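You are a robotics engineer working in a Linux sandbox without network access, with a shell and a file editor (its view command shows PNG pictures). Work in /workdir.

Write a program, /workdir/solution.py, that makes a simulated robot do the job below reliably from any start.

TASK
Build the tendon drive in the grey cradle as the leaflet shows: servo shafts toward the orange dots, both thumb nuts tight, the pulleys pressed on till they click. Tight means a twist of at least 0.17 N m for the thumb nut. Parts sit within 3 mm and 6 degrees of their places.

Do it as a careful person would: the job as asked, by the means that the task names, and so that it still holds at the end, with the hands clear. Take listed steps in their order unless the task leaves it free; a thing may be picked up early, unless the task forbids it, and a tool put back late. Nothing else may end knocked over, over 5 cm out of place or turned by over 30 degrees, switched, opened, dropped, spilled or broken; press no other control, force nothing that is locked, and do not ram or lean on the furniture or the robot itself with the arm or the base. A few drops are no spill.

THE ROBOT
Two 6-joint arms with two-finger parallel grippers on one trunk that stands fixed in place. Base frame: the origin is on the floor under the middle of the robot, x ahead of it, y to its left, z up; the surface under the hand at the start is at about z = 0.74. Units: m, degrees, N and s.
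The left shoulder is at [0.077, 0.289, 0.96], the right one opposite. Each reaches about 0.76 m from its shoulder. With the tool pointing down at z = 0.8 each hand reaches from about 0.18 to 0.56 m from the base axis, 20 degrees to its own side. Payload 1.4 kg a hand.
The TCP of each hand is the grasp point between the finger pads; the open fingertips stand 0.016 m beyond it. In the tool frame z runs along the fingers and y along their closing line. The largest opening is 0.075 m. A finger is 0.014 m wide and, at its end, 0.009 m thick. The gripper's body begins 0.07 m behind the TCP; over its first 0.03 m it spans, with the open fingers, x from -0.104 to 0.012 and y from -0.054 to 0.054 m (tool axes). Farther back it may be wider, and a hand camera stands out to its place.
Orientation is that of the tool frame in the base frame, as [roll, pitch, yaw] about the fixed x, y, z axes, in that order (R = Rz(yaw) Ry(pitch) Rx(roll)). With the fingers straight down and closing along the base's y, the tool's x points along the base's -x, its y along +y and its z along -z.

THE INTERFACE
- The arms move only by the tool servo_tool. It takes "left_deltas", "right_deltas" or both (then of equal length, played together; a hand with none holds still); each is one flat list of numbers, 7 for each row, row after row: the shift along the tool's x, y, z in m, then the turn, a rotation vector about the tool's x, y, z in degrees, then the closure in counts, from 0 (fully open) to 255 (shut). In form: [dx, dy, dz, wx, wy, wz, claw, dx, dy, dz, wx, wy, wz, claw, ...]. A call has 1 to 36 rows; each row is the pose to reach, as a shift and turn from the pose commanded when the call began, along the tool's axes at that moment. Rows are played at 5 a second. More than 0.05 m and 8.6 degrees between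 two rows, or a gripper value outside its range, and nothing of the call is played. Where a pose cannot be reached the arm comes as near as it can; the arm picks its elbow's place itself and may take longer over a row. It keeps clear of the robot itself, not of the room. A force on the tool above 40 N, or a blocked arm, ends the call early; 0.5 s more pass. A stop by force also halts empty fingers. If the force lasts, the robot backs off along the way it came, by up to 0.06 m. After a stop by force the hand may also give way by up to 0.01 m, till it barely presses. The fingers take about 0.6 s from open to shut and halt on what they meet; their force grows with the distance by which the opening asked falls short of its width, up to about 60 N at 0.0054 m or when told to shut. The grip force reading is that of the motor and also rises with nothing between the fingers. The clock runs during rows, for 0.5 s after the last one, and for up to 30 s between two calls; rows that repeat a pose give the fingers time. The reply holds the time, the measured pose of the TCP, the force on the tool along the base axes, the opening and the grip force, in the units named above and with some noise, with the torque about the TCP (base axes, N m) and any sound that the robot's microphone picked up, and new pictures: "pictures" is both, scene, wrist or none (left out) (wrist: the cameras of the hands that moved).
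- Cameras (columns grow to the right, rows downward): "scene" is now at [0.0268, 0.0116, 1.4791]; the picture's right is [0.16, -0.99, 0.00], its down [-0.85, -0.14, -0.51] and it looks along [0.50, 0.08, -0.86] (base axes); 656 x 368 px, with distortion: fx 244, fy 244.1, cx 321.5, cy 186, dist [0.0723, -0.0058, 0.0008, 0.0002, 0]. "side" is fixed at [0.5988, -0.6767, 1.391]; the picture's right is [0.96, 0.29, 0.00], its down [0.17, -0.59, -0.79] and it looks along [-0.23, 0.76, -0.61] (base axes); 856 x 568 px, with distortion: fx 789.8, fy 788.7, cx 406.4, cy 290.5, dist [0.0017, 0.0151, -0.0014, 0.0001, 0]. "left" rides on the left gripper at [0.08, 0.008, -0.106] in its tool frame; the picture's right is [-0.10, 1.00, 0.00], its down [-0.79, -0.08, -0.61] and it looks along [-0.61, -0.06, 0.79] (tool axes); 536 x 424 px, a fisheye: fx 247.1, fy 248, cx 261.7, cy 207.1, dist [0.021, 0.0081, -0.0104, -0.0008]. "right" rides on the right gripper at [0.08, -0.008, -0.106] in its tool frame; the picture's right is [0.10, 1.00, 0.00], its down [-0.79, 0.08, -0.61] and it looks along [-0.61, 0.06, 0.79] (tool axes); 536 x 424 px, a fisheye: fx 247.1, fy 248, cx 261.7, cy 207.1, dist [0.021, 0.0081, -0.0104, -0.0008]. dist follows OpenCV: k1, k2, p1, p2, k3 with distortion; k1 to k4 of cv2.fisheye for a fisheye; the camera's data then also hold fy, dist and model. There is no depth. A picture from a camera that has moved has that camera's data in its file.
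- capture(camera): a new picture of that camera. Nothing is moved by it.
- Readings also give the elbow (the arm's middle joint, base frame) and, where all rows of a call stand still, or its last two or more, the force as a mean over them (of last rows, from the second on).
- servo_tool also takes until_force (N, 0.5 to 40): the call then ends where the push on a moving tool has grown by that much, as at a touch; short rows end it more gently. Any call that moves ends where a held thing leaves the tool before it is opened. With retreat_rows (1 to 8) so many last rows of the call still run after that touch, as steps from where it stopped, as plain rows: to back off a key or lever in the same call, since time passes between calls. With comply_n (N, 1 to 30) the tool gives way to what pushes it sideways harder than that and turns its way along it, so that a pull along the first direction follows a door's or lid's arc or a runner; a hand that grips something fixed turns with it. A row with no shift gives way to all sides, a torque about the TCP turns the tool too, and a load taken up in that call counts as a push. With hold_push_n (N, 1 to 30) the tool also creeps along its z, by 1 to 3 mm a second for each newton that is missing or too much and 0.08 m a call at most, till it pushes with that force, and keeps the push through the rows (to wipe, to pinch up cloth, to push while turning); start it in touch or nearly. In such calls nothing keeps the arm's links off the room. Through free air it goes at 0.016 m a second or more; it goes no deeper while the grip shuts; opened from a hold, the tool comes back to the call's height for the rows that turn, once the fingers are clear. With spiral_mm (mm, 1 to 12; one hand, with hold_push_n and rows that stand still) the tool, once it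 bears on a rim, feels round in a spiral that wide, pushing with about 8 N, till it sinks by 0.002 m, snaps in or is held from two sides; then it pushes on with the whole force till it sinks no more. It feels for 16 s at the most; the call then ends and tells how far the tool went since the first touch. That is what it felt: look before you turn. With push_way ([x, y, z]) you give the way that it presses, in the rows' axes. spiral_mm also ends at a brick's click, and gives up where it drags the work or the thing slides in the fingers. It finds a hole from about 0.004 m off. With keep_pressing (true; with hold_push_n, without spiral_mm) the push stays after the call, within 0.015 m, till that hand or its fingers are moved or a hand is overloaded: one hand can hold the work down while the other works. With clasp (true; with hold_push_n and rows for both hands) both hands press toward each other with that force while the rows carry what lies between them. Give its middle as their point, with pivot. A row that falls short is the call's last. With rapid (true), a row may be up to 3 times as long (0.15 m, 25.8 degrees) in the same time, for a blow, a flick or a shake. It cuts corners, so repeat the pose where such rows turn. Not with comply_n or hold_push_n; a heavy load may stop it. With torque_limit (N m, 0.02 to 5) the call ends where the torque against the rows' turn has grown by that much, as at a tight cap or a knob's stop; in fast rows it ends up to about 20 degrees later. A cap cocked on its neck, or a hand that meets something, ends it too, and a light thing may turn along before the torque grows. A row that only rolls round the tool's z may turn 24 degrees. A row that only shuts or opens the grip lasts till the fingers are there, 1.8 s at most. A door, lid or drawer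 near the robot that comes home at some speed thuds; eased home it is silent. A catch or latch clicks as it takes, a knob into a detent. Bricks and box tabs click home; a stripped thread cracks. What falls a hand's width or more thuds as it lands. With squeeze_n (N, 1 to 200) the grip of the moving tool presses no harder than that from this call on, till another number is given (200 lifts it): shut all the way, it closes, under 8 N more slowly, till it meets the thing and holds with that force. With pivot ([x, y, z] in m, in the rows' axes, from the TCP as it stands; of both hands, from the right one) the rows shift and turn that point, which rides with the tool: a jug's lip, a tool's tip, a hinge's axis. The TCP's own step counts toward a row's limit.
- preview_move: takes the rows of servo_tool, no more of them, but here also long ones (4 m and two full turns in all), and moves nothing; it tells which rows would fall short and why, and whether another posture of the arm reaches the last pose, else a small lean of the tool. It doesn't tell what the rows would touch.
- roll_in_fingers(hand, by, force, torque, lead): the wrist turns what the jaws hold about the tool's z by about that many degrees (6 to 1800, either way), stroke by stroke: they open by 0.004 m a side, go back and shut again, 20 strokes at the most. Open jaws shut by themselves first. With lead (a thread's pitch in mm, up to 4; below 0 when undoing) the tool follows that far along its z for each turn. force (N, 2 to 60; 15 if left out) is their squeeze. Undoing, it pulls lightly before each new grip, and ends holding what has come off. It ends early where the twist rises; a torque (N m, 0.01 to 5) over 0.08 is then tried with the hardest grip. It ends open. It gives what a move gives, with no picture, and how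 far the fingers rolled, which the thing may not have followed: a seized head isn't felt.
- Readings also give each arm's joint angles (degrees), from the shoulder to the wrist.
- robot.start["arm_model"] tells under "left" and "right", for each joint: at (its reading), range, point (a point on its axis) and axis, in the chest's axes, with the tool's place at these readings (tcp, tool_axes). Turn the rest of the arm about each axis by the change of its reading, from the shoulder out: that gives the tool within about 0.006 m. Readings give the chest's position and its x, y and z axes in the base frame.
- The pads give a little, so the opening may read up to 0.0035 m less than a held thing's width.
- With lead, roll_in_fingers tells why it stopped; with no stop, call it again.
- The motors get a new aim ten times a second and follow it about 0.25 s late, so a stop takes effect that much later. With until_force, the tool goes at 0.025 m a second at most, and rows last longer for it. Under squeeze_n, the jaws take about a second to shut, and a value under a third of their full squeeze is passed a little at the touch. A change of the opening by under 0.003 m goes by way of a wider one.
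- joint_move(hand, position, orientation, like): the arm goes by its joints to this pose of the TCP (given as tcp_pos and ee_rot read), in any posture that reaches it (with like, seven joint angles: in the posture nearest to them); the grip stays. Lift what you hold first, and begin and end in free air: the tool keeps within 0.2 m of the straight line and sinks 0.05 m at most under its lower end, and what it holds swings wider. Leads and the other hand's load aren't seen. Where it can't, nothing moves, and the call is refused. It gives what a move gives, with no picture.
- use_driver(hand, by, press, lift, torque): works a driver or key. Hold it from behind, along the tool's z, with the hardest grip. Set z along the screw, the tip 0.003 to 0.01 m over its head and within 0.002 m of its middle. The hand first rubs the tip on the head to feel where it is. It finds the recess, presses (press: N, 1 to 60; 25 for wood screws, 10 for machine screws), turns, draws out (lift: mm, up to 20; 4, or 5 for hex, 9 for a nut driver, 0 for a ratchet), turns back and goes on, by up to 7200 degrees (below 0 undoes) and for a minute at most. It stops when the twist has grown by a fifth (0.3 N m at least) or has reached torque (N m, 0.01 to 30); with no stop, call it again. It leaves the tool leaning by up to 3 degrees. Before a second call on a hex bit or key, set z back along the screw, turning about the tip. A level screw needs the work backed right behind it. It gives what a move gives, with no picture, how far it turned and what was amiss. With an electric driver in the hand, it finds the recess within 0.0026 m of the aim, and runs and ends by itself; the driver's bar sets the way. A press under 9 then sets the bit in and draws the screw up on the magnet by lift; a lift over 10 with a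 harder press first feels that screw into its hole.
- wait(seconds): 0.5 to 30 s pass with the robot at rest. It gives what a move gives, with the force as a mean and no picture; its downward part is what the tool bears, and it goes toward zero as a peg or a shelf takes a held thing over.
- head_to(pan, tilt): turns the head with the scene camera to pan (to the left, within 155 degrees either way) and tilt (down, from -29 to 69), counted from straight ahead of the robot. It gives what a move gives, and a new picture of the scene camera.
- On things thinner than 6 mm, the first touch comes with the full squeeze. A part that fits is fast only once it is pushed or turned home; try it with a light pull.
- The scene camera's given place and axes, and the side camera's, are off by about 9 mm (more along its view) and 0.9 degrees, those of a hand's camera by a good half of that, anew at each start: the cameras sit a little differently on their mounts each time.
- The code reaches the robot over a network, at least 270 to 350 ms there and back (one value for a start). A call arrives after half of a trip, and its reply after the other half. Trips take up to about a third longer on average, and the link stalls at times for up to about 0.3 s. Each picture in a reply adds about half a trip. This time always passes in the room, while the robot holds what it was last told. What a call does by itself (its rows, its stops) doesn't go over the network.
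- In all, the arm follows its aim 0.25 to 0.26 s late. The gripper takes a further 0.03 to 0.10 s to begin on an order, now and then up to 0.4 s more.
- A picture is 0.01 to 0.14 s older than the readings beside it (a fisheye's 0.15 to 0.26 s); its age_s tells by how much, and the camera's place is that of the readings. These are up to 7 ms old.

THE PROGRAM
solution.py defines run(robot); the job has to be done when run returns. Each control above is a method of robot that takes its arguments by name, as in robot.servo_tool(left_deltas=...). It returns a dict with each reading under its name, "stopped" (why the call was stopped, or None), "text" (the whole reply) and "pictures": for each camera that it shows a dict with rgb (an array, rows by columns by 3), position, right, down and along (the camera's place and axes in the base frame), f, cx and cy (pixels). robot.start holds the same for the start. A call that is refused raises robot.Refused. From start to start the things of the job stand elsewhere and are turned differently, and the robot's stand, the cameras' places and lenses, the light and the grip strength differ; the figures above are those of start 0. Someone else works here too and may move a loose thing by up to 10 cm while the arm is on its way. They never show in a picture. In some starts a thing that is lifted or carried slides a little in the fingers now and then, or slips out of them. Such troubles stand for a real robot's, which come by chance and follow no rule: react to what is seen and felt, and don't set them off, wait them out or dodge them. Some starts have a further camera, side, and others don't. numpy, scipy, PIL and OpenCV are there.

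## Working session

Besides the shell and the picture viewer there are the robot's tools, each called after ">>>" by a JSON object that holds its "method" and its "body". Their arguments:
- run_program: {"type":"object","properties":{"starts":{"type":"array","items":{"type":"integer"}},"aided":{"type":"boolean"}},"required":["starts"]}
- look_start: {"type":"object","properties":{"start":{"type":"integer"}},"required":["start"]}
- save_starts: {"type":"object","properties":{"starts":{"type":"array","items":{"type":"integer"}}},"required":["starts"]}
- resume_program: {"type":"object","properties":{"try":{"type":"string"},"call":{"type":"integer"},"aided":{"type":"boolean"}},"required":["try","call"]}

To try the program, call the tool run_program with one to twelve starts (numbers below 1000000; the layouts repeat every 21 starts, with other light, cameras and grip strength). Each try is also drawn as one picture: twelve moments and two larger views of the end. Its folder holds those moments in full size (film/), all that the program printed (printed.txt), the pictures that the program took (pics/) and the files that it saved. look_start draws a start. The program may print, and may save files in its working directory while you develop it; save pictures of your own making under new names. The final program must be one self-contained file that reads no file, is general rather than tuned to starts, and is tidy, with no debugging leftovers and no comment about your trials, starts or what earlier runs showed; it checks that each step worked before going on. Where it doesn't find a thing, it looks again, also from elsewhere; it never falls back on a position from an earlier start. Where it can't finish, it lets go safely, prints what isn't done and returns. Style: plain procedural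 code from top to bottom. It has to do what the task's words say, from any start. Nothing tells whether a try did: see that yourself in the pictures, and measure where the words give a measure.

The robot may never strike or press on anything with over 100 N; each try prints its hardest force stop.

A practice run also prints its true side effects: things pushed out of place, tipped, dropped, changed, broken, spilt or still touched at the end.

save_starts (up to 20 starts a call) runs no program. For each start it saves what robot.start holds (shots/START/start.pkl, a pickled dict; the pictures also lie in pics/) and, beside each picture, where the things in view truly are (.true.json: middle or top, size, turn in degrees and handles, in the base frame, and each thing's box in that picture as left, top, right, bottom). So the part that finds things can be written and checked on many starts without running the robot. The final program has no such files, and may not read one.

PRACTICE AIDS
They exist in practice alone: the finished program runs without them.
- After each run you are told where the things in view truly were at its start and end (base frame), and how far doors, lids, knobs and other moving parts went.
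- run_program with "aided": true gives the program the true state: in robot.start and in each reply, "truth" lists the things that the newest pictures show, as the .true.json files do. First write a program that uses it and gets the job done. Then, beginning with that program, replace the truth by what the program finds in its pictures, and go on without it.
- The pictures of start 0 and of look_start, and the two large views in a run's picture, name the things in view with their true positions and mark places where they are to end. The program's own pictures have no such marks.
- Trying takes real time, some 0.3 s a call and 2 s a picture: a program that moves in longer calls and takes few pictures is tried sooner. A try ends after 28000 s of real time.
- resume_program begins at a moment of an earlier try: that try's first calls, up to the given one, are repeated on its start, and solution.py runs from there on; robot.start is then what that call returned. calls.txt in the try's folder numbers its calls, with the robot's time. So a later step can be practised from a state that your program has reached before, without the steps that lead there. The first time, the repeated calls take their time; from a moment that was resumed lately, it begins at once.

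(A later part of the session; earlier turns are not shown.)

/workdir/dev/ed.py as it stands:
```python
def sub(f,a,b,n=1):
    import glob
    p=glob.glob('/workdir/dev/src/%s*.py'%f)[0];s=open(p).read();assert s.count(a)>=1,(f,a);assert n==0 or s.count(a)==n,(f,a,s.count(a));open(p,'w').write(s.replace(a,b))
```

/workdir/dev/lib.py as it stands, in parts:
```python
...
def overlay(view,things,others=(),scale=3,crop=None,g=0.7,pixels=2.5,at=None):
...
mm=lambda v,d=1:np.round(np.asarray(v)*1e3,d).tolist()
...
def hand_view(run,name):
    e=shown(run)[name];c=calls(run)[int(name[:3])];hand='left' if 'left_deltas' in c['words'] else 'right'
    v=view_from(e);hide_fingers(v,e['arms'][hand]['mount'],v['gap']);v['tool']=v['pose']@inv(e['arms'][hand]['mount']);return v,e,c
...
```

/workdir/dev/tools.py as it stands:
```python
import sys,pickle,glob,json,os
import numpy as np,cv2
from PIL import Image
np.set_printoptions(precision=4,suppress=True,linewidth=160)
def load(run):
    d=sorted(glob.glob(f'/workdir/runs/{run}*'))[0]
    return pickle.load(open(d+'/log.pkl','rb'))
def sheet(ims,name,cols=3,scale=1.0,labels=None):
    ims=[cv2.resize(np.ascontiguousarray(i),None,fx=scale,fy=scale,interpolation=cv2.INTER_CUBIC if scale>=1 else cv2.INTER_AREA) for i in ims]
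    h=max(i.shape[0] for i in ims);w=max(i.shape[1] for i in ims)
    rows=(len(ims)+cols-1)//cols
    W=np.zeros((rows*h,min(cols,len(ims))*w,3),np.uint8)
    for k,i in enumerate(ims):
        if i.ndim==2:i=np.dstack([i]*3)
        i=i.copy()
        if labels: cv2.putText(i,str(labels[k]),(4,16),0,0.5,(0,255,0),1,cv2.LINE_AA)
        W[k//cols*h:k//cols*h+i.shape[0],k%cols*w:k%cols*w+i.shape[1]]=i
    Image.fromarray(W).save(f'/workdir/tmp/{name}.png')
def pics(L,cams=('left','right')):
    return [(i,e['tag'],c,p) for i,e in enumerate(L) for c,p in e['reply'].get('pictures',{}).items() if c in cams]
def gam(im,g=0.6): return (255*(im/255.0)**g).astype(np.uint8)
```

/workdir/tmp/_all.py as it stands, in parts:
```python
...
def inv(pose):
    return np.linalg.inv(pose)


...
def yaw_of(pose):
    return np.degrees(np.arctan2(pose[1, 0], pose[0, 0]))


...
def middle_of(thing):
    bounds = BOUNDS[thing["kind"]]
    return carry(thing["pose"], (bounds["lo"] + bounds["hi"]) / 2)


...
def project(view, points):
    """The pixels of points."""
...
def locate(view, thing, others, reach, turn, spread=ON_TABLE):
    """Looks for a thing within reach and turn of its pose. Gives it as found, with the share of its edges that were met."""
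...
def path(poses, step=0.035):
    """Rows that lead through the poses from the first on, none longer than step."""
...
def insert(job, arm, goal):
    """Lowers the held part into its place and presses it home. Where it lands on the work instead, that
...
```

```bash
cd /workdir; grep -n "" runs/028_start71/notes.txt | tail -n 32 | cut -c1-200; echo;  grep "MOVE\|SETBACK\|inspect\|gripped\|sight" runs/028_start66/notes.txt | tail -n 62 | cut -c1-150
```

```text
191:338 789s survey [('re', 641.0, -79.0, 0), ('pu', 456.0, -66.0, 0.84), ('pu', 475.0, -180.0, 0.82), ('pu', 437.0, 83.0, 0.75), ('nu', 738.0, 105.0, 0.85)]
192:338 789s MOVE nut [738. 105.] 0 left tilt 56 width 24.4 -> None [ 448. -248.] -50 cost 19.5
193:341 812s     lies [0.81]
194:341 812s   inspect 0.81 [13.6  1.9  0. ] 0 (0, 0, 0)
195:341 812s MOVE nut [752. 106.] 0 left tilt 57 width 24.4 -> None [ 448. -248.] -60 cost 30.0
196:343 827s   sight 0.62 [6.6 0.6 0. ] ERR [ 9.3 -1.3  0.5] true [205.  105.   -0.5] tilt 0
197:343 827s SETBACK the nut is out of this grasp's reach
198:349 839s CHECKPOINT nut
199:350 840s survey [('re', 641.0, -79.0, 0), ('pu', 455.0, -66.0, 0.84), ('pu', 475.0, -181.0, 0.82), ('pu', 437.0, 83.0, 0.75), ('nu', 738.0, 104.0, 0.8)]
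200:350 840s MOVE nut [738. 104.] 0 left tilt 58 width 24.4 -> None [ 448. -248.] -60 cost 23.4
201:353 861s     lies [0.82]
202:353 861s   inspect 0.82 [13.2  3.2  0. ] 0 (0, 0, 0)
203:353 861s MOVE nut [751. 107.] 0 left tilt 57 width 24.4 -> None [ 448. -248.] -60 cost 31.8
204:355 874s   sight 0.61 [6.9 0.2 0. ] ERR [ 9.4 -1.1  0.5] true [205.  105.   -0.5] tilt 0
205:355 874s SETBACK the nut is out of this grasp's reach
206:361 886s CHECKPOINT nut
207:362 888s survey [('re', 641.0, -79.0, 0), ('pu', 456.0, -65.0, 0.84), ('pu', 476.0, -180.0, 0.83), ('pu', 436.0, 84.0, 0.75), ('nu', 738.0, 106.0, 0.81)]
208:362 888s MOVE nut [738. 106.] 0 left tilt 56 width 24.4 -> None [ 448. -248.] -60 cost 20.6
209:365 904s     lies [0.77]
210:365 904s   inspect 0.77 [14.   0.8  0. ] 0 (0, 0, 0)
211:365 904s MOVE nut [752. 106.] 0 left tilt 57 width 24.4 -> None [ 448. -248.] -60 cost 34.3
212:367 918s   sight 0.64 [ 6.1 -0.2  0. ] ERR [ 9.2 -2.2  0.5] true [205.  105.   -0.5] tilt 0
213:367 918s SETBACK the nut is out of this grasp's reach
214:373 930s CHECKPOINT nut
215:374 932s survey [('re', 641.0, -79.0, 0), ('pu', 456.0, -66.0, 0.84), ('pu', 476.0, -180.0, 0.82), ('pu', 436.0, 83.0, 0.75), ('nu', 738.0, 105.0, 0.82)]
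216:374 932s MOVE nut [738. 105.] 0 left tilt 57 width 24.4 -> None [ 448. -248.] -60 cost 21.7
217:377 949s     lies [0.79]
218:377 949s   inspect 0.79 [13.   2.1  0. ] 0 (0, 0, 0)
219:377 949s MOVE nut [751. 107.] 0 left tilt 57 width 24.4 -> None [ 448. -248.] -60 cost 35.8
220:379 963s   sight 0.6 [ 7.8 -0.6  0. ] ERR [ 9.9 -1.8  0.5] true [205.  105.   -0.5] tilt 0
221:379 963s SETBACK the nut is out of this grasp's reach
222:385 975s CHECKPOINT end

265 644s   gripped 23.9 24.4 28.8 [ 1.  -0.8  0.5]
266 647s SETBACK the right arm did not get there: stopped in row 5 (right hand): the held thing left the tool; the commanded pose is now the measured 
273 660s MOVE nut [672. -96.] 0 right tilt 50 width 24.4 -> None [384. 168.] 80 cost 12.9
275 691s   inspect 0.85 [1.4 7.8 0. ] 0 (0, 0, 0)
275 691s MOVE nut [674. -88.] 0 right tilt 50 width 24.4 -> None [384. 168.] 80 cost 12.9
277 717s   sight 0.66 [ 0.9  3.2 -0. ] ERR [-0.7  1.8  0.5] true [186.  -91.   -0.5] tilt 0
282 727s   sight 0.63 0.51 [2.9 1.9 0.2] [ 0.  -0.8  0.4] ERR [0.8 3.1 0.9] true [186.  -91.   -0.5] tilt 0
287 734s   gripped 23.9 24.4 29.4 [-2.1  0.6 -1.2]
289 739s SETBACK the right arm did not get there: stopped in row 11 (right hand): the held thing left the tool; the commanded pose is now the measured
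303 775s MOVE nut(0,90,0) [670.  -3.] 55 left tilt -32 width 24.4 -> None [383.   8.] 0 cost inf
305 797s   inspect 0.81 [1.1 0.1 0. ] 0 (0, 90, 0)
305 797s MOVE nut(0,90,0) [671.  -3.] 53 left tilt -32 width 24.4 -> None [383.   8.] 0 cost inf
305 797s SETBACK the nut is out of the hands' reach
313 834s MOVE nut [700.  -3.] 0 left tilt 53 width 24.4 -> None [384. 104.] -80 cost 22.7
316 868s   inspect 0.66 [-0.6  2.5  0. ] 0 (0, 0, 0)
316 868s MOVE nut [699.  -0.] 0 left tilt 53 width 24.4 -> None [384. 104.] -80 cost 21.2
318 895s   sight 0.55 [3.  1.9 0. ] ERR [3.5 1.2 0.5] true [210.   -4.   -0.5] tilt 0
324 904s   sight 0.5 0.51 [-0.1 -0.5  1.2] [-2.6  1.2  1.4] ERR [0.9 2.4 1.9] true [210.   -4.   -0.5] tilt 0
329 911s   gripped 23.6 24.4 29.7 [-1.1 -1.2  0.2]
343 939s MOVE nut [384. 104.] -80 left tilt 5 width 24.4 -> 1 [488.  88.] 90 cost 3.5
345 947s   inspect 0.86 [-4.1 -0.   0. ] 0 (0, 0, 0)
345 947s MOVE nut [380. 104.] -80 left tilt 5 width 24.4 -> 1 [488.  88.] 90 cost 3.5
347 952s   sight 0.84 [-0.1 -0.1 -0. ] ERR [-1.9  0.   0.5] true [-106.   102.    -0.5] tilt 0
352 960s   sight 0.58 0.67 [ 0.  -0.7  0. ] [ 0.  -0.4  0. ] ERR [-1.9 -0.4  0.5] true [-106.   102.    -0.5] tilt 0
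355 964s   gripped 23.5 24.4 28.4 [-0.  -0.3 -1.1]
478 1179s MOVE nut [ 865. -124.] 0 left tilt -0 width 24.4 -> 0 [489. -82.] 0 cost inf
481 1209s   inspect 0.22 [ -5.1 -37.1   3.9] 90 (0, 90, 0)
481 1209s SETBACK the nut is not where it was
489 1227s MOVE nut [ 868. -115.] 0 left tilt 0 width 24.4 -> 0 [489. -82.] 0 cost inf
492 1257s   inspect 0.3 [45.1 31.4  3.9] 106 (0, 90, 0)
492 1257s SETBACK the nut is not where it was
501 1279s MOVE nut [ 699. -162.] 0 right tilt 50 width 24.4 -> None [ 384. -152.] -30 cost 15.5
503 1301s   inspect 0.61 [ 3.2  2.8 -0. ] 0 (0, 0, 0)
503 1301s MOVE nut [ 702. -159.] 0 right tilt 45 width 24.4 -> None [ 384. -184.] -40 cost 17.5
505 1322s   sight 0.66 [ 7.1 -4.8  0. ] ERR [  41.5 -174.4   -6.5] true [178.    6.    6.5] tilt 90
510 1331s   sight 0.65 0.77 [3.  2.1 0.2] [0.8 1.7 0.4] ERR [  43.4 -172.7   -6.1] true [178.    6.    6.5] tilt 90
512 1334s   gripped 26.6 24.4 29.8 [-0.1 -0.6 -0.4]
526 1364s MOVE nut [ 870. -121.] 0 left tilt -0 width 24.4 -> 0 [489. -82.] 0 cost inf
529 1388s   inspect 0.23 [ -9.1 -39.2   3.9] 90 (0, 90, 0)
529 1388s SETBACK the nut is not where it was
537 1406s MOVE nut [ 875. -110.] 0 left tilt 0 width 24.4 -> 0 [489. -82.] 0 cost inf
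539 1428s   inspect 0.62 [42.5  7.2 -3.3] 180 (0, 180, 0)
539 1428s MOVE nut(0,180,0) [ 917. -102.] -180 left tilt -32 width 24.4 -> None [376.   8.] 180 cost inf
539 1428s SETBACK the nut is out of the hands' reach
546 1473s MOVE nut [ 871. -119.] 0 left tilt -0 width 24.4 -> 0 [489. -82.] 0 cost inf
548 1493s   inspect 0.61 [26.  18.4  3.9] 107 (0, 90, 0)
548 1493s MOVE nut(0,90,0) [893. -93.] 120 left tilt -32 width 24.4 -> None [383.   8.] 0 cost inf
548 1493s SETBACK the nut is out of the hands' reach
559 1535s MOVE nut(0,90,0) [662.  22.] 37 left tilt -32 width 24.4 -> None [383.   8.] 0 cost inf
561 1552s   inspect 0.73 [11.   0.7  0. ] 1 (0, 90, 0)
561 1552s MOVE nut(0,90,0) [673.  22.] 63 left tilt -32 width 24.4 -> None [383.   8.] 0 cost inf
561 1552s SETBACK the nut is out of the hands' reach
568 1579s MOVE nut [ 865. -121.] 0 left tilt -0 width 24.4 -> 0 [489. -82.] 0 cost inf
571 1600s   inspect 0.22 [ -5.7 -39.1   3.9] 90 (0, 90, 0)
571 1600s SETBACK the nut is not where it was
579 1616s MOVE nut [ 871. -112.] 0 left tilt 0 width 24.4 -> 0 [489. -82.] 0 cost inf
581 1635s   inspect 0.56 [37.4  7.4  3.9] 96 (0, 90, 0)
581 1635s MOVE nut(0,90,0) [902. -99.] 154 left tilt -32 width 24.4 -> None [383.   8.] 0 cost inf
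581 1635s SETBACK the nut is out of the hands' reach
588 1663s MOVE nut [ 869. -119.] 0 left tilt 0 width 24.4 -> 0 [489. -82.] 0 cost inf
591 1683s   inspect 0.14 [  8.9 -18.8   0. ] 0 (0, 0, 0)
591 1683s SETBACK the nut is not where it was
```

```bash
cd /workdir; python3 - <<'E'
import sys;sys.path.insert(0,'/workdir/dev')
from ed import sub
sub('6','''        cradle = job["built"][0]
        seen = locate(view, cradle, job["built"], 0.04, 4)
''','''        cradle = job["built"][0]
        view["pose"] = cradle["pose"] @ inv(job["first guess"]) @ view["pose"]
        seen = locate(view, cradle, job["built"], 0.03, 3)
''')
sub('6','''    first = job["first guess"]
''','''    first = np.array([*job["first guess"][:2, 3], yaw_of(job["first guess"])])
''')
sub('6','''found, np.array([*found[0]["pose"][:2, 3], yaw_of(found[0]["pose"])]), []''','''found, found[0]["pose"], []''')
E
grep -n "" runs/028_start60/notes.txt | sed -n '/CHECKPOINT pulley/,$p' | grep -v "settled\|work" | cut -c1-170 | awk 'NR>12 && NR<100'
```

```text
209:467 930s     load [0.47, 0.41, 0.46, 0.11] [-0.1  0.1  0.1] [-0.   0.7  0. ] gap 26.8 ERR [-1.6  1.2  0.8] true [-10.  -3.  60.] tilt 1
211:471 936s     lined [-1.2 -1.   9. ] [-0.2 -0.3  0.3] F [-2.3, -2.2, 0.0] 
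212:473 940s     landed [ 1.9 -1.   0.9] [ 0.  -0.2 -0.1] F [7.5, 8.5, 2.6] click
213:474 944s     pressed [ 0.4 -2.6 -2.5] [-0.1 -0.6 -0. ] F [-1.4, -0.3, 15.7] click
215:478 950s   check [0.92, 0.84, 0.55] [-0.   0.6 -0.3] [-0.3  1.4 -0. ] ERR [-1.  0.  0.] true [-9.  0. 49.] tilt 0
216:478 950s CHECKPOINT pulley
217:482 959s survey [('re', 530.0, 55.0, 0), ('pu', 594.0, -55.0, 0.89), ('pu', 679.0, -59.0, 0.76)]
218:482 959s MOVE pulley [594. -55.] 0 right tilt 30 width 28.1 -> 0 [413.  54.] 79 cost 6.8
219:484 968s     lies [0.93]
220:484 968s   inspect 0.93 [-3.  -2.4  0. ] 0 (0, 0, 0)
221:484 968s MOVE pulley [591. -57.] 0 right tilt 30 width 28.1 -> 0 [413.  54.] 79 cost 6.8
222:486 973s   sight 0.88 [0.2 0.7 0. ] ERR [-2.4 -0.4  0. ] true [ 193. -145.    0.] tilt 0
224:490 981s     table -1.2 [0.5, 0.9, 4.1]
225:492 983s   sight 0.71 0.77 [ 0.6 -0.3  0. ] [ 0.  -0.2  0.1] ERR [-1.3 -0.   0.1] true [ 193. -145.    0.] tilt 0
227:496 989s   gripped 27.0 28.1 29.4 [-0.2  0.2 -0.5]
228:497 991s CHECKPOINT held
230:499 996s     load [0.76, 0.04, 0.1, 0.12] [0.  0.1 0.9] [-0.  -0.3  0. ] gap 26.9 ERR [-1.  -1.7  0.3] true [ 12. -41.  77.] tilt 1
232:501 1000s     load [0.77, 0.79, 0.1, 0.1] [0.1 0.  0.9] [ 0.  -0.2 -0. ] gap 26.9 ERR [-1.  -2.   0.2] true [ 10. -37.  63.] tilt 0
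234:503 1003s     lined [-0.3  0.3  9.2] [-0.1 -0.1  0.2] F [2.1, 1.1, -1.1] 
235:505 1008s     landed [0.6 0.5 6.7] [-0.2 -0.2 -0.1] F [0.0, -0.5, 3.3] 
236:506 1012s     pressed [-0.4 -1.5  3. ] [-0.1  0.2 -0.1] F [-1.4, 0.0, 17.6] 
238:508 1016s     load [0.79, 0.08] [2.  0.2 0. ] [-0.1  1.7  0. ] gap 26.9 ERR [-0.5 -0.1  0.2] true [ 10. -35.  55.] tilt 3
239:508 1016s     stuck [-0.4  2.8  6.2] [-0.2  1.3  0.2] F [-1.0, -1.3, 2.1] 
241:510 1020s     lined [-0.5 -2.   9.9] [-0.2  0.4 -0. ] F [1.5, 1.9, -0.2] 
242:512 1024s     landed [0.3 0.4 4.6] [-0.2 -0.4  0.2] F [-0.6, 0.4, 2.2] 
243:513 1028s     pressed [-1.3 -2.7 -3.9] [ 0.2  0.4 -0. ] F [-1.0, -0.7, 16.3] click
245:517 1035s   check [0.93, 0.9, 0.17] [ 0.2 -0.1 -0.1] [0.3 0.6 0. ] ERR [-1.  0.  0.] true [ 11. -38.  49.] tilt 0
246:517 1035s CHECKPOINT pulley
247:520 1043s survey [('re', 530.0, 55.0, 0), ('pu', 679.0, -59.0, 0.77)]
248:520 1043s MOVE pulley [679. -59.] 0 right tilt 50 width 28.1 -> None [352. 296.] 60 cost 11.0
249:523 1079s     lies [0.92]
250:523 1079s   inspect 0.92 [-4.6 -3.3 -0. ] 1 (0, 0, 0)
251:523 1079s MOVE pulley [674. -63.] 0 right tilt 45 width 28.1 -> None [352. 264.] 60 cost 10.8
252:525 1107s   sight 0.81 [0.4 0.2 0. ] ERR [-2.2 -0.7  0. ] true [ 276. -149.    0.] tilt 0
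254:530 1117s     table -1.5 [4.1, 1.5, 3.0]
255:532 1120s   sight 0.61 0.73 [ 2.  -0.1  0.1] [-0.2 -0.4  0.3] ERR [-0.3 -0.   0.3] true [ 276. -149.    0.] tilt 0
257:536 1126s   gripped 26.9 28.1 27.5 [ 0.6 -1.9  0.1]
258:537 1128s CHECKPOINT held
259:539 1133s     load [0.79, 0.72, 0.28, 0.04] [ 0.  -0.   0.7] [ 0.  -2.3  0. ] gap 26.9 ERR [0.7 2.2 3.5] true [-55. 170.  57.] tilt 0
260:542 1140s   set down [2.2 4.5 2.9]
261:546 1146s CHECKPOINT pulley
262:550 1156s survey [('re', 530.0, 55.0, 0), ('pu', 352.0, 264.0, 0)]
263:550 1156s MOVE pulley [352. 264.] 60 left tilt -0 width 28.1 -> 2 [414. 130.] -111 cost 1.6
264:552 1163s     lies [0.91]
265:552 1163s   inspect 0.91 [0.2 4.  0. ] 0 (0, 0, 0)
266:552 1163s MOVE pulley [352. 268.] 60 left tilt -0 width 28.1 -> 2 [414. 130.] -111 cost 1.6
267:554 1168s   sight 0.83 [ 0.1  0.6 -0. ] ERR [-2.5  2.2 -0. ] true [-52. 173.   0.] tilt 0
269:558 1174s     table -0.0 [-0.7, 1.4, 4.4]
270:560 1177s   sight 0.6 0.71 [-0.7  0.4 -0. ] [-0.5  0.3 -0.1] ERR [-3.   2.5 -0.1] true [-52. 173.   0.] tilt 0
272:562 1180s   gripped 26.7 28.1 29.2 [0.3 0.4 0.4]
273:563 1182s CHECKPOINT held
275:566 1191s     load [0.5, 0.42, 0.68, 0.64] [ 1.  -0.1 -2.8] [-0.  -7.9 -0. ] gap 26.7 ERR [-1.2 -0.7 -0.7] true [11. 38. 79.] tilt 1
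277:568 1194s     load [0.45, 0.31, 0.39, 0.46] [-0.   0.  -0.1] [ 0.  -0.3 -0. ] gap 26.7 ERR [-0.9  1.1  1.9] true [13. 36. 64.] tilt 8
279:572 1201s     lined [-1.   0.3  8.3] [-0.  -0.2  0.2] F [0.6, -1.0, -1.1] 
280:574 1204s     landed [-1.4  0.1  7.9] [-0.1 -0.  -0. ] F [-2.3, 1.2, 2.9] 
281:575 1207s     pressed [-1.2  2.  -0.9] [-0.4  0.7 -0.1] F [1.1, -0.2, 14.4] 
283:577 1211s     load [0.18, 0.23] [-2.4  0.2 -0. ] [-0.  -0.4 -0. ] gap 27.0 ERR [0.2 3.1 5.7] true [11. 38. 49.] tilt 2
284:577 1211s     stuck [0.2 1.  5.7] [-0.3  0.3 -0.2] F [-0.5, 0.5, -0.8] click
286:582 1218s     lined [ 2.  -2.8 12.4] [ 0.4  0.1 -0.2] F [-1.4, 1.4, 0.5] click
287:584 1222s     landed [ 2.2 -2.2 12.3] [ 0.8  0.1 -0.1] F [-0.6, 0.6, 5.3] click
288:585 1225s     pressed [ 1.2 -1.8  8.5] [ 0.4 -0.  -0.1] F [-0.7, -0.6, 20.4] click
290:589 1230s   check [0.44, 0.39, 0.36] [-1.  -4.   2.1] [-0.9  0.4 -0. ] ERR [-1.  4. -4.] true [11. 34. 53.] tilt 26
291:589 1230s SETBACK the pulley does not sit in its place
292:595 1245s CHECKPOINT pulley
294:598 1254s   check [0.46, 0.42, 0.41] [-1.3 -4.   2.3] [-1.   0.4 -0. ] ERR [-1.  4. -4.] true [11. 34. 53.] tilt 26
296:603 1263s   gripped 26.7 28.1 28.6 [ 0.4  0.2 -0.1]
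298:606 1268s     load [0.32, 0.38, 0.03, 0.03] [0.1 0.  4.1] [-0.  1.  0.] gap 26.7 ERR [-1.4 -0.9  2.7] true [11. 36. 85.] tilt 27
300:608 1271s     load [0.27, 0.29, 0.12, 0.06] [0.4 0.1 2.2] [-0.   0.1  0. ] gap 26.7 ERR [-1.  -1.8  0.4] true [11. 41. 61.] tilt 26
302:612 1277s     lined [ 0.4 -0.2 11.3] [-0.   0.1 -0. ] F [0.9, -0.9, 3.9] 
303:614 1280s     landed [ 0.9 -1.3  9.9] [ 0.5 -0.1  0.1] F [-5.1, 1.8, 4.6] 
304:615 1283s     pressed [-2.9 -3.2  4.4] [-0.4 -0.9 -0.1] F [0.1, 0.0, 18.9] 
306:617 1287s     load [0.15, 0.08] [-0.3  0.1 -0. ] [-0.   0.2  0. ] gap 26.8 ERR [-1.4 -0.2  1.4] true [10. 35. 53.] tilt 24
307:617 1287s     stuck [-1.6 -3.5  5.4] [ 0.1 -0.7 -0.2] F [0.3, -1.3, 2.1] 
309:621 1293s     lined [ 0.9  0.3 10.2] [ 0.2 -0.5  0. ] F [0.7, -2.5, 0.3] 
310:623 1297s     landed [ 0.7 -1.1  9.4] [ 0.3 -0.4 -0. ] F [-0.5, -1.2, 5.0] 
311:624 1300s     pressed [-3.4 -3.1  4.2] [-0.5 -1.5  0.1] F [1.8, -0.5, 20.3] 
313:626 1304s     load [0.11, 0.06] [-0.   0.1 -0. ] [-0.  0.  0.] gap 26.8 ERR [-1.2 -0.8  1.9] true [10. 36. 53.] tilt 24
314:626 1304s     stuck [-1.4 -2.9  5.9] [ 0.  -1.1 -0. ] F [-1.7, 0.2, -0.1] 
316:630 1310s     lined [ 1.5  0.8 10.6] [ 0.3 -0.1  0.1] F [0.6, -0.3, 0.1] 
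317:632 1313s     landed [ 1.4 -0.2 10. ] [ 0.3 -0.3  0. ] F [2.0, -2.5, 4.7] 
318:633 1316s     pressed [-2.8 -3.3  4.9] [-0.3 -1.2  0. ] F [0.0, 0.5, 22.1] 
320:635 1320s     load [0.18, 0.1] [-0.2 -0.  -0. ] [-0. -0. -0.] gap 26.8 ERR [-1.6 -0.3  2.3] true [10. 35. 53.] tilt 24
321:635 1320s     stuck [-1.8 -3.6  6.3] [-0.2 -1.3 -0. ] F [-1.0, 0.0, 1.9] 
323:640 1327s     lined [ 1.2 -1.5 10. ] [ 0.5 -0.2 -0.2] F [-0.2, -0.1, -0.3] 
324:642 1331s     landed [ 0.9 -2.2  9.8] [ 0.4 -0.3 -0. ] F [-7.1, 2.7, 5.2] 
325:643 1334s     pressed [-2.7 -4.1  5.8] [-0.3 -1.1  0. ] F [-0.9, 0.1, 21.1] 
327:645 1337s     load [0.17, 0.11] [0.2 0.1 0. ] [-0.   0.1  0. ] gap 26.8 ERR [-1.  -1.3  1.8] true [10. 35. 53.] tilt 24
```

```bash
cd /workdir; ls runs/028_start66/ | grep "^v" | tr '\n' ' ' | cut -c1-2500; cat dev/sv.py; grep -h gripped runs/02*/notes.txt | awk '{print $5, $4-$5}' | sort -k1,1n -k2,2n | awk '{if($1!=p){printf "\n%s:",$1;p=$1} printf " %.1f",$2}' | cut -c1-700
```

```text
v007_cradle.jpg v009_cradle.jpg v012_cradle.jpg v016_cradle.jpg v018_cradle.jpg v021_cradle.jpg v024_survey.jpg v026_inspect.jpg v028_above.jpg v031_close.jpg v037_setback.jpg v040_survey.jpg v042_inspect.jpg v044_above.jpg v052_close.jpg v058_load.jpg v065_down.jpg v069_survey.jpg v071_inspect.jpg v074_above.jpg v077_close.jpg v085_load.jpg v092_down.jpg v096_survey.jpg v098_inspect.jpg v100_above.jpg v103_close.jpg v111_load.jpg v113_load.jpg v123_check.jpg v126_survey.jpg v128_inspect.jpg v130_above.jpg v133_close.jpg v141_load.jpg v148_down.jpg v151_survey.jpg v154_inspect.jpg v156_above.jpg v159_close.jpg v165_load.jpg v167_load.jpg v178_check.jpg v181_survey.jpg v183_inspect.jpg v185_above.jpg v188_close.jpg v197_load.jpg v199_load.jpg v206_load.jpg v218_check.jpg v221_survey.jpg v223_inspect.jpg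 v225_above.jpg v228_close.jpg v236_load.jpg v238_load.jpg v247_check.jpg v250_survey.jpg v252_inspect.jpg v254_above.jpg v262_close.jpg v269_setback.jpg v273_survey.jpg v275_inspect.jpg v277_above.jpg v282_close.jpg v292_setback.jpg v296_survey.jpg v297_survey.jpg v298_survey.jpg v299_survey.jpg v303_sweep.jpg v305_inspect.jpg v308_setback.jpg v312_survey.jpg v313_survey.jpg v316_inspect.jpg v318_above.jpg v324_close.jpg v333_load.jpg v340_down.jpg v343_survey.jpg v345_inspect.jpg v347_above.jpg v352_close.jpg v359_load.jpg v361_load.jpg v475_check.jpg v478_survey.jpg v481_inspect.jpg v484_setback.jpg v488_survey.jpg v489_survey.jpg v492_inspect.jpg v495_setback.jpg v499_survey.jpg v500_survey.jpg v501_survey.jpg v503_inspect.jpg v505_above.jpg v510_close.jpg v515_load.jpg v522_down.jpg v525_survey.jpg v526_survey.jpg v529_inspect.jpg v532_setback.jpg v536_survey.jpg v537_survey.jpg v539_inspect.jpg v542_setback.jpg v545_survey.jpg v546_survey.jpg v548_inspect.jpg v551_setback.jpg v554_survey.jpg v555_survey.jpg v556_survey.jpg v557_survey.jpg v559_sweep.jpg v561_inspect.jpg v564_setback.jpg v567_survey.jpg v568_survey.jpg v571_inspect.jpg v574_setback.jpg v578_survey.jpg v579_survey.jpg v581_inspect.jpg v584_setback.jpg v587_survey.jpg v588_survey.jpg v591_inspect.jpg v594_setback.jpg 
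import sys;sys.path.insert(0,'/workdir/dev')
from tools import *
os.system("rm -f /workdir/tmp/a.png")
# sv.py run crop(x,y,w,h or -) scale cols names...
run,crop,scale,cols=sys.argv[1:5];ims=[];lab=[]
for n in sys.argv[5:]:
    r=run
    if ':' in n: r,n=n.split(':')
    f=sorted(glob.glob(f'/workdir/runs/{r}/v{n}*.jpg')+glob.glob(f'/workdir/runs/{r}/{n}*.png'))[0];im=np.array(Image.open(f).convert('RGB'))
    if crop!='-': x,y,w,h=map(int,crop.split(','));im=im[y:y+h,x:x+w]
    ims.append(im);lab.append(os.path.basename(f))
sheet(ims,'a',int(cols),float(scale),lab)

5.2: -5.2 -5.2
19.4: -0.2 0.0
19.6: -0.9 -0.9 -0.9 -0.8 -0.8 -0.8 -0.8 -0.8 -0.8 -0.8 -0.8 -0.8 -0.8 -0.7 -0.7 -0.7 -0.7 -0.7 -0.7 -0.7 -0.7 -0.7 -0.7 -0.7 -0.7 -0.6 -0.6 -0.6 -0.6 -0.6 -0.6 -0.6 -0.6 -0.6 -0.6 -0.6 -0.6 -0.6 -0.6 -0.6 -0.6 -0.6 -0.6 -0.5 -0.5 -0.5 -0.5 -0.5 -0.5 -0.5 -0.5 -0.5 -0.5 -0.5 -0.5 -0.5 -0.5 -0.5 -0.5 -0.5 -0.5 -0.5 -0.5 -0.5 -0.5 -0.4 -0.4 -0.4 -0.4 -0.4 -0.4 -0.4 -0.4 -0.4 -0.4 -0.4 -0.4 -0.3 -0.3 -0.3 -0.3 -0.3 -0.3 -0.3 -0.3 -0.2 -0.2 -0.2 -0.2 -0.2 -0.2 -0.1 0.0 0.0 0.0
24.4: -24.4 -24.3 -24.3 -1.3 -1.3 -1.2 -1.2 -1.1 -1.1 -1.0 -1.0 -1.0 -0.9 -0.9 -0.9 -0.8 -0.8 -0.8 -0.8 -0.8 -0.8 -0.8 -0.7 -0.7 -0.7 -0.7 -0.7 -0.7 -0.6 -0.6 -0.6 -0.6 -0.6 -0.5 -0.5 -0.5 -0.5 -0.5 -0.5 -0.5 -0.5 -0.4 -0.4 -0.3 -0.2 -0.2 2.2
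28.1: -1.9 -1.7 -1.5 -1.5 -1.5 -1.5 -1.4 -1.4 -1.4 -1.4 -1.4 -1.4 -1.4 -1.4 -1.4 -1.4 -1.3 -1.3 -1.3 -1.3 -1.3 -1.3 -1.3 -1.3 -1.3 -1.3 -1.3 -1.3 -1.2 -1.2 -1.2 -1.2 -1.2 -1.2 -1.1 -1.1 -1.1 -1.1 -1.1 -1.0 -1.0 -0.9 -0.8
46.8: -2.1 -2.0 -2.0 -1.9 -1.9 -1.9 -1.8 -1.8 -1.8 -1.8 -1.8 -1.8 -1.7 -1.7 -1.7 -1.7 -1.6 -1.6 -1.6 -1.6 -1.6 -1.6 -1.6 -1.5 -1.5 -1.5 -1.5 -1.4 -1.4 -1.3 -1.1 -1.1 -1.0
54.0: -1.1 -1.0 -1.0 -0.9 -0.9 -0.7
```

```bash
cd /workdir; python3 dev/sv.py 028_start60 330,230,420,330 1 3 566 568 577 465 499 589
```

```text
(no output)
```

View /workdir/tmp/a.png

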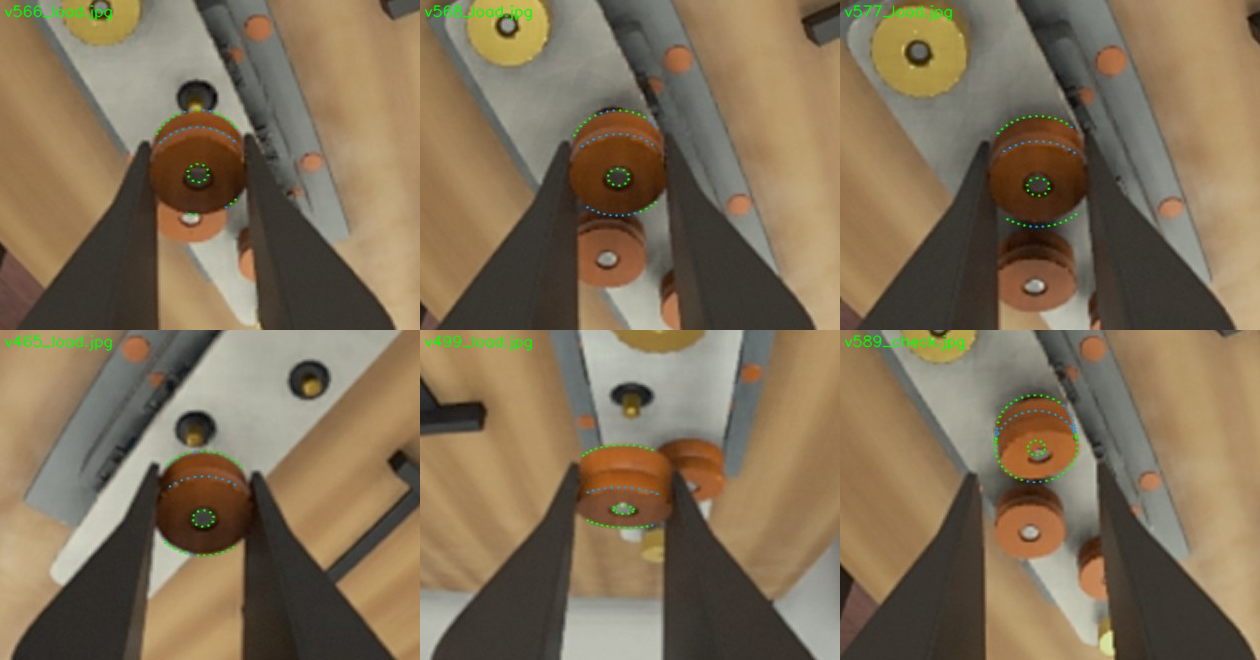

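```bash
cd /workdir; for f in runs/02[2-8]*/notes.txt; do awk -v f=$f '/MOVE/{k=$4} /gripped/{n=0} /    load /{n++; if(n==1 && (k=="nut"||k=="pulley")) print substr(f,6,11),k,$0}' $f; done | sed 's/  */ /g' | cut -c1-175 | awk '{t=$NF; print t, $0}' | sort -n -r | head -24; echo; for f in runs/02[2-8]*/notes.txt; do awk -v f=$f '/MOVE/{k=$4} /gripped/{n=0} /    load /{n++; if(n==1 && (k=="nut"||k=="pulley")) print substr(f,6,11),k,$0}' $f; done | python3 -c "
import sys,re
n=0
for l in sys.stdin:
    n+=1
    m=re.findall(r'\[([^\]]*)\]',l)
    if abs(float(m[1].split()[2]))>2.3 or abs(float(m[2].split()[1]))>3: print(re.sub(' +',' ',l.strip())[:175])
print(n)"
```

```text
27 028_start60 pulley 606 1268s load [0.32, 0.38, 0.03, 0.03] [0.1 0. 4.1] [-0. 1. 0.] gap 26.7 ERR [-1.4 -0.9 2.7] true [11. 36. 85.] tilt 27
4 022_start2/ pulley 650 1266s load [0.63, 0.68, 0.04] [ 0.1 0. -2.1] [-0.1 1.4 0. ] gap 26.4 ERR [ 0.5 -1.1 0.8] true [-10. -1. 73.] tilt 4
3 026_start58 nut 323 694s load [0.59, 0.01, 0.21, 0.0] [-0. -0. -1.1] [-0.1 0. 0. ] gap 23.3 ERR [-3. 7.3 5.9] true [-97. 194. 49.5] tilt 3
1 028_start79 pulley 525 1088s load [0.81, 0.82, 0.83, 0.09] [-0. 0.2 0.7] [-0.1 -0.5 -0. ] gap 26.7 ERR [ 0. -0.3 -0.3] true [-10. 1. 80.] tilt 1
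1 028_start79 pulley 484 997s load [0.89, 0.86, 0.88, 0.74] [-0. 0.2 0.4] [-0. 0.6 0. ] gap 27.0 ERR [-0.6 -0.3 -0.2] true [ 11. -37. 85.] tilt 1
1 028_start79 nut 354 772s load [0.64, 0.46, 0.64, 0.25] [ 0. 0.1 -0.2] [ 0.1 0.9 -0. ] gap 23.5 ERR [0.2 0.1 1.2] true [ 4. 85. 86.5] tilt 1
1 028_start79 nut 328 720s load [0.67, 0.67, 0.02, 0.41] [ 0. -0. 1.3] [ 0.1 0.3 -0. ] gap 23.9 ERR [-5.1 3.1 5.5] true [-95. 165. 50.5] tilt 1
1 028_start79 nut 199 454s load [0.87, 0.86, 0.88, 0.25] [0. 0.1 0.4] [ 0. 1.7 -0. ] gap 23.8 ERR [0.1 0.2 0.6] true [ 1. -85. 85.5] tilt 1
1 028_start72 pulley 533 1032s load [0.83, 0.81, 0.84, 0.1] [-0. -0.1 0.4] [-0. -0.3 -0. ] gap 26.8 ERR [0.1 0.5 0.2] true [-9. 1. 82.] tilt 1
1 028_start72 nut 383 775s load [0.93, 0.1, 0.2, 0.22] [-0.1 -0.1 0. ] [-0. 0.9 0. ] gap 23.5 ERR [ 0.1 2.1 -1.6] true [-2. 78. 78.5] tilt 1
1 028_start72 nut 220 496s load [0.79, 0.79, 0.22, 0.22] [ 0.3 -0.1 2.2] [ 0. 3. -0.] gap 23.5 ERR [ 2.5 -1. 2. ] true [ 0. -85. 85.5] tilt 1
1 028_start66 nut 359 974s load [0.68, 0.64, 0.75, 0.29] [ 1.1 0. -1.6] [-0. -1.7 0. ] gap 23.5 ERR [ 0.2 1.2 -0.3] true [-1. 83. 83.5] tilt 1
1 028_start60 pulley 566 1191s load [0.5, 0.42, 0.68, 0.64] [ 1. -0.1 -2.8] [-0. -7.9 -0. ] gap 26.7 ERR [-1.2 -0.7 -0.7] true [11. 38. 79.] tilt 1
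1 028_start60 pulley 499 996s load [0.76, 0.04, 0.1, 0.12] [0. 0.1 0.9] [-0. -0.3 0. ] gap 26.9 ERR [-1. -1.7 0.3] true [ 12. -41. 77.] tilt 1
1 028_start60 pulley 465 927s load [0.68, 0.61, 0.68, 0.69] [0. 0. 0.3] [-0. 1.2 0. ] gap 26.8 ERR [-1.3 1.1 0.5] true [-5. -2. 80.] tilt 1
1 028_start60 nut 316 663s load [0.67, 0.68, 0.81, 0.3] [ 1. -0.1 -1. ] [-0. 2.9 0. ] gap 23.9 ERR [-1.7 0.7 0.9] true [-1. 83. 80.5] tilt 1
1 028_start60 nut 188 427s load [0.88, 0.81, 0.89, 0.24] [ 0.1 -0.1 0.6] [ 0. -0.3 -0. ] gap 23.5 ERR [-1.4 -0.1 2.4] true [ -1. -84. 82.5] tilt 1
1 026_start58 pulley 610 1210s load [0.91, 0.91, 0.91, 0.07] [-0. 0.1 -0.1] [-0. 0. 0.] gap 26.8 ERR [-0.4 -1.2 0.2] true [12. 38. 82.] tilt 1
1 026_start58 pulley 578 1146s load [0.91, 0.9, 0.92, 0.07] [-0.1 0.2 0.4] [-0.1 0.2 -0. ] gap 26.7 ERR [-0.5 0.1 -0.6] true [-9. 2. 83.] tilt 1
1 026_start58 pulley 546 1081s load [0.89, 0.87, 0.91, 0.9] [-0.2 0.2 -0.3] [-0.1 0.5 0. ] gap 26.6 ERR [-0.2 0.3 0.1] true [ 12. -38. 81.] tilt 1
1 026_start56 nut 400 879s load [0.83, 0.84, 0.13, 0.21] [0. 0.1 0.9] [0. 1.3 0. ] gap 23.5 ERR [-0.3 -1.3 0.8] true [ 1. 83. 84.5] tilt 1
1 026_start56 nut 253 602s load [0.92, 0.91, 0.84, 0.24] [-0.3 0.2 -1.4] [0.1 1.2 0. ] gap 23.5 ERR [-1.8 0.7 -2. ] true [ 0. -85. 80.5] tilt 1
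1 026_start51 pulley 652 1294s load [0.78, 0.76, 0.83, 0.02] [ 0.8 -0. -0.5] [-0. 0.6 0. ] gap 26.5 ERR [-0.3 -0.2 0.9] true [ 12. -38. 81.] tilt 1
1 026_start51 nut 424 886s load [0.82, 0.07, 0.83, 0.14] [-0.2 -0.1 -2.8] [-0.1 0.8 -0. ] gap 23.6 ERR [-0.6 2. -1.4] true [-2. 79. 78.5] tilt 1

022_start15 pulley 604 1129s load [0.35, 0.51, 0.62] [ 1.1 0.1 -2.5] [ 0. -0.4 0. ] gap 26.7 ERR [ 0.4 0. -0.5] true [ 12. -41. 80.] tilt 1
022_start2/ pulley 618 1200s load [0.65, 0.12, 0.03] [0.5 0.1 2.6] [ 0. 0.3 -0. ] gap 26.2 ERR [-0.1 0.2 0.6] true [11. 37. 77.] tilt 0
022_start7/ nut 211 465s load [0.99, 0.26, 0.19] [0.3 0. 2.8] [-0. 2.1 0. ] gap 24.0 ERR [ 0.2 -0.4 0.7] true [ 1. -85. 83.5] tilt 0
024_start25 nut 227 496s load [0.66, 0.31, 0.19, 0.61] [ 0.4 -0. 2.4] [0. 2.1 0. ] gap 23.8 ERR [-0.7 -0.4 1.4] true [-3. 87. 80.5] tilt 1
026_start51 nut 424 886s load [0.82, 0.07, 0.83, 0.14] [-0.2 -0.1 -2.8] [-0.1 0.8 -0. ] gap 23.6 ERR [-0.6 2. -1.4] true [-2. 79. 78.5] tilt 1
028_start60 pulley 566 1191s load [0.5, 0.42, 0.68, 0.64] [ 1. -0.1 -2.8] [-0. -7.9 -0. ] gap 26.7 ERR [-1.2 -0.7 -0.7] true [11. 38. 79.] tilt 1
028_start60 pulley 606 1268s load [0.32, 0.38, 0.03, 0.03] [0.1 0. 4.1] [-0. 1. 0.] gap 26.7 ERR [-1.4 -0.9 2.7] true [11. 36. 85.] tilt 27
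028_start60 pulley 751 1535s load [0.44, 0.36, 0.65, 0.63] [ 1.1 -0. -2.7] [-0. -8.4 -0. ] gap 26.7 ERR [-1.7 -0.4 -1. ] true [12. 37. 80.] tilt 0
028_start66 nut 515 1342s load [0.38, 0.44, 0.49, 0.22] [-0.2 0.1 -5. ] [0. 0.8 0. ] gap 26.6 ERR [-104.7 -270.6 3.9] true [ 0. 85. 47.5] tilt 0
83
```

```bash
cd /workdir; cat > tmp/t45.py <<'E'
import sys;sys.path.insert(0,'/workdir/dev')
from lib import *
run='028_start66';ims=[];lab=[]
for n in ('303_sweep','305_inspect','559_sweep','561_inspect','282_close','324_close','352_close','333_load'):
    v,e,c=hand_view(run,n);th=e['things'][0]
    ims.append(overlay(v,[],scale=6,crop=(310,310),at=middle_of(th)) if False else None)
    im=cv2.resize(gam(np.clip(v['rgb']*0.85,0,255),0.7),None,fx=6,fy=6,interpolation=cv2.INTER_CUBIC);cc=(project(v,middle_of(th))*6).astype(int)
    ims[-1]=np.ascontiguousarray(im[max(0,cc[1]-155):cc[1]+155,max(0,cc[0]-155):cc[0]+155]);lab.append(n)
    print(n,th['fall'],mm(middle_of(th)),[(t['centre'],t['yaw'],t['tilt'],t.get('size')) for t in c['reply'].get('truth',[]) if 'nut' in t['name']])
sheet(ims,'a',4,1,lab)
E
python3 tmp/t45.py
```

```text
303_sweep (0, 90, 0) [674.6, 3.9, 752.2] [([0.67, -0.001, 0.752], 143.0, 90, [0.025, 0.025, 0.013]), ([0.696, -0.004, 0.746], -32.0, 0, [0.025, 0.025, 0.013])]
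305_inspect (0, 90, 0) [675.6, 4.0, 752.2] [([0.67, -0.001, 0.752], 143.0, 90, [0.025, 0.025, 0.013]), ([0.696, -0.004, 0.746], -32.0, 0, [0.025, 0.025, 0.013])]
559_sweep (0, 90, 0) [658.0, 14.3, 752.2] [([0.664, 0.006, 0.753], 149.0, 90, [0.025, 0.025, 0.013]), ([0.486, 0.085, 0.794], -104.0, 0, [0.025, 0.025, 0.013])]
561_inspect (0, 90, 0) [668.9, 15.0, 752.2] [([0.664, 0.006, 0.753], 149.0, 90, [0.025, 0.025, 0.013]), ([0.486, 0.085, 0.794], -104.0, 0, [0.025, 0.025, 0.013])]
282_close (0, 0, 0) [675.9, -83.8, 748.7] [([0.672, -0.091, 0.746], -98.0, 0, [0.025, 0.025, 0.013]), ([0.695, -0.004, 0.746], -34.0, 0, [0.025, 0.025, 0.013])]
324_close (0, 0, 0) [699.4, 2.7, 749.7] [([0.67, -0.001, 0.752], 143.0, 90, [0.025, 0.025, 0.013]), ([0.696, -0.004, 0.746], -32.0, 0, [0.025, 0.025, 0.013])]
352_close (0, 0, 0) [379.8, 103.5, 748.3] [([0.664, 0.006, 0.753], 149.0, 90, [0.025, 0.025, 0.013]), ([0.38, 0.102, 0.746], -82.0, 0, [0.025, 0.025, 0.013])]
333_load (0, 0, 0) [384.0, 104.1, 803.3] [([0.664, 0.006, 0.753], 149.0, 90, [0.025, 0.025, 0.013]), ([0.382, 0.102, 0.803], -82.0, 0, [0.025, 0.025, 0.013])]
```

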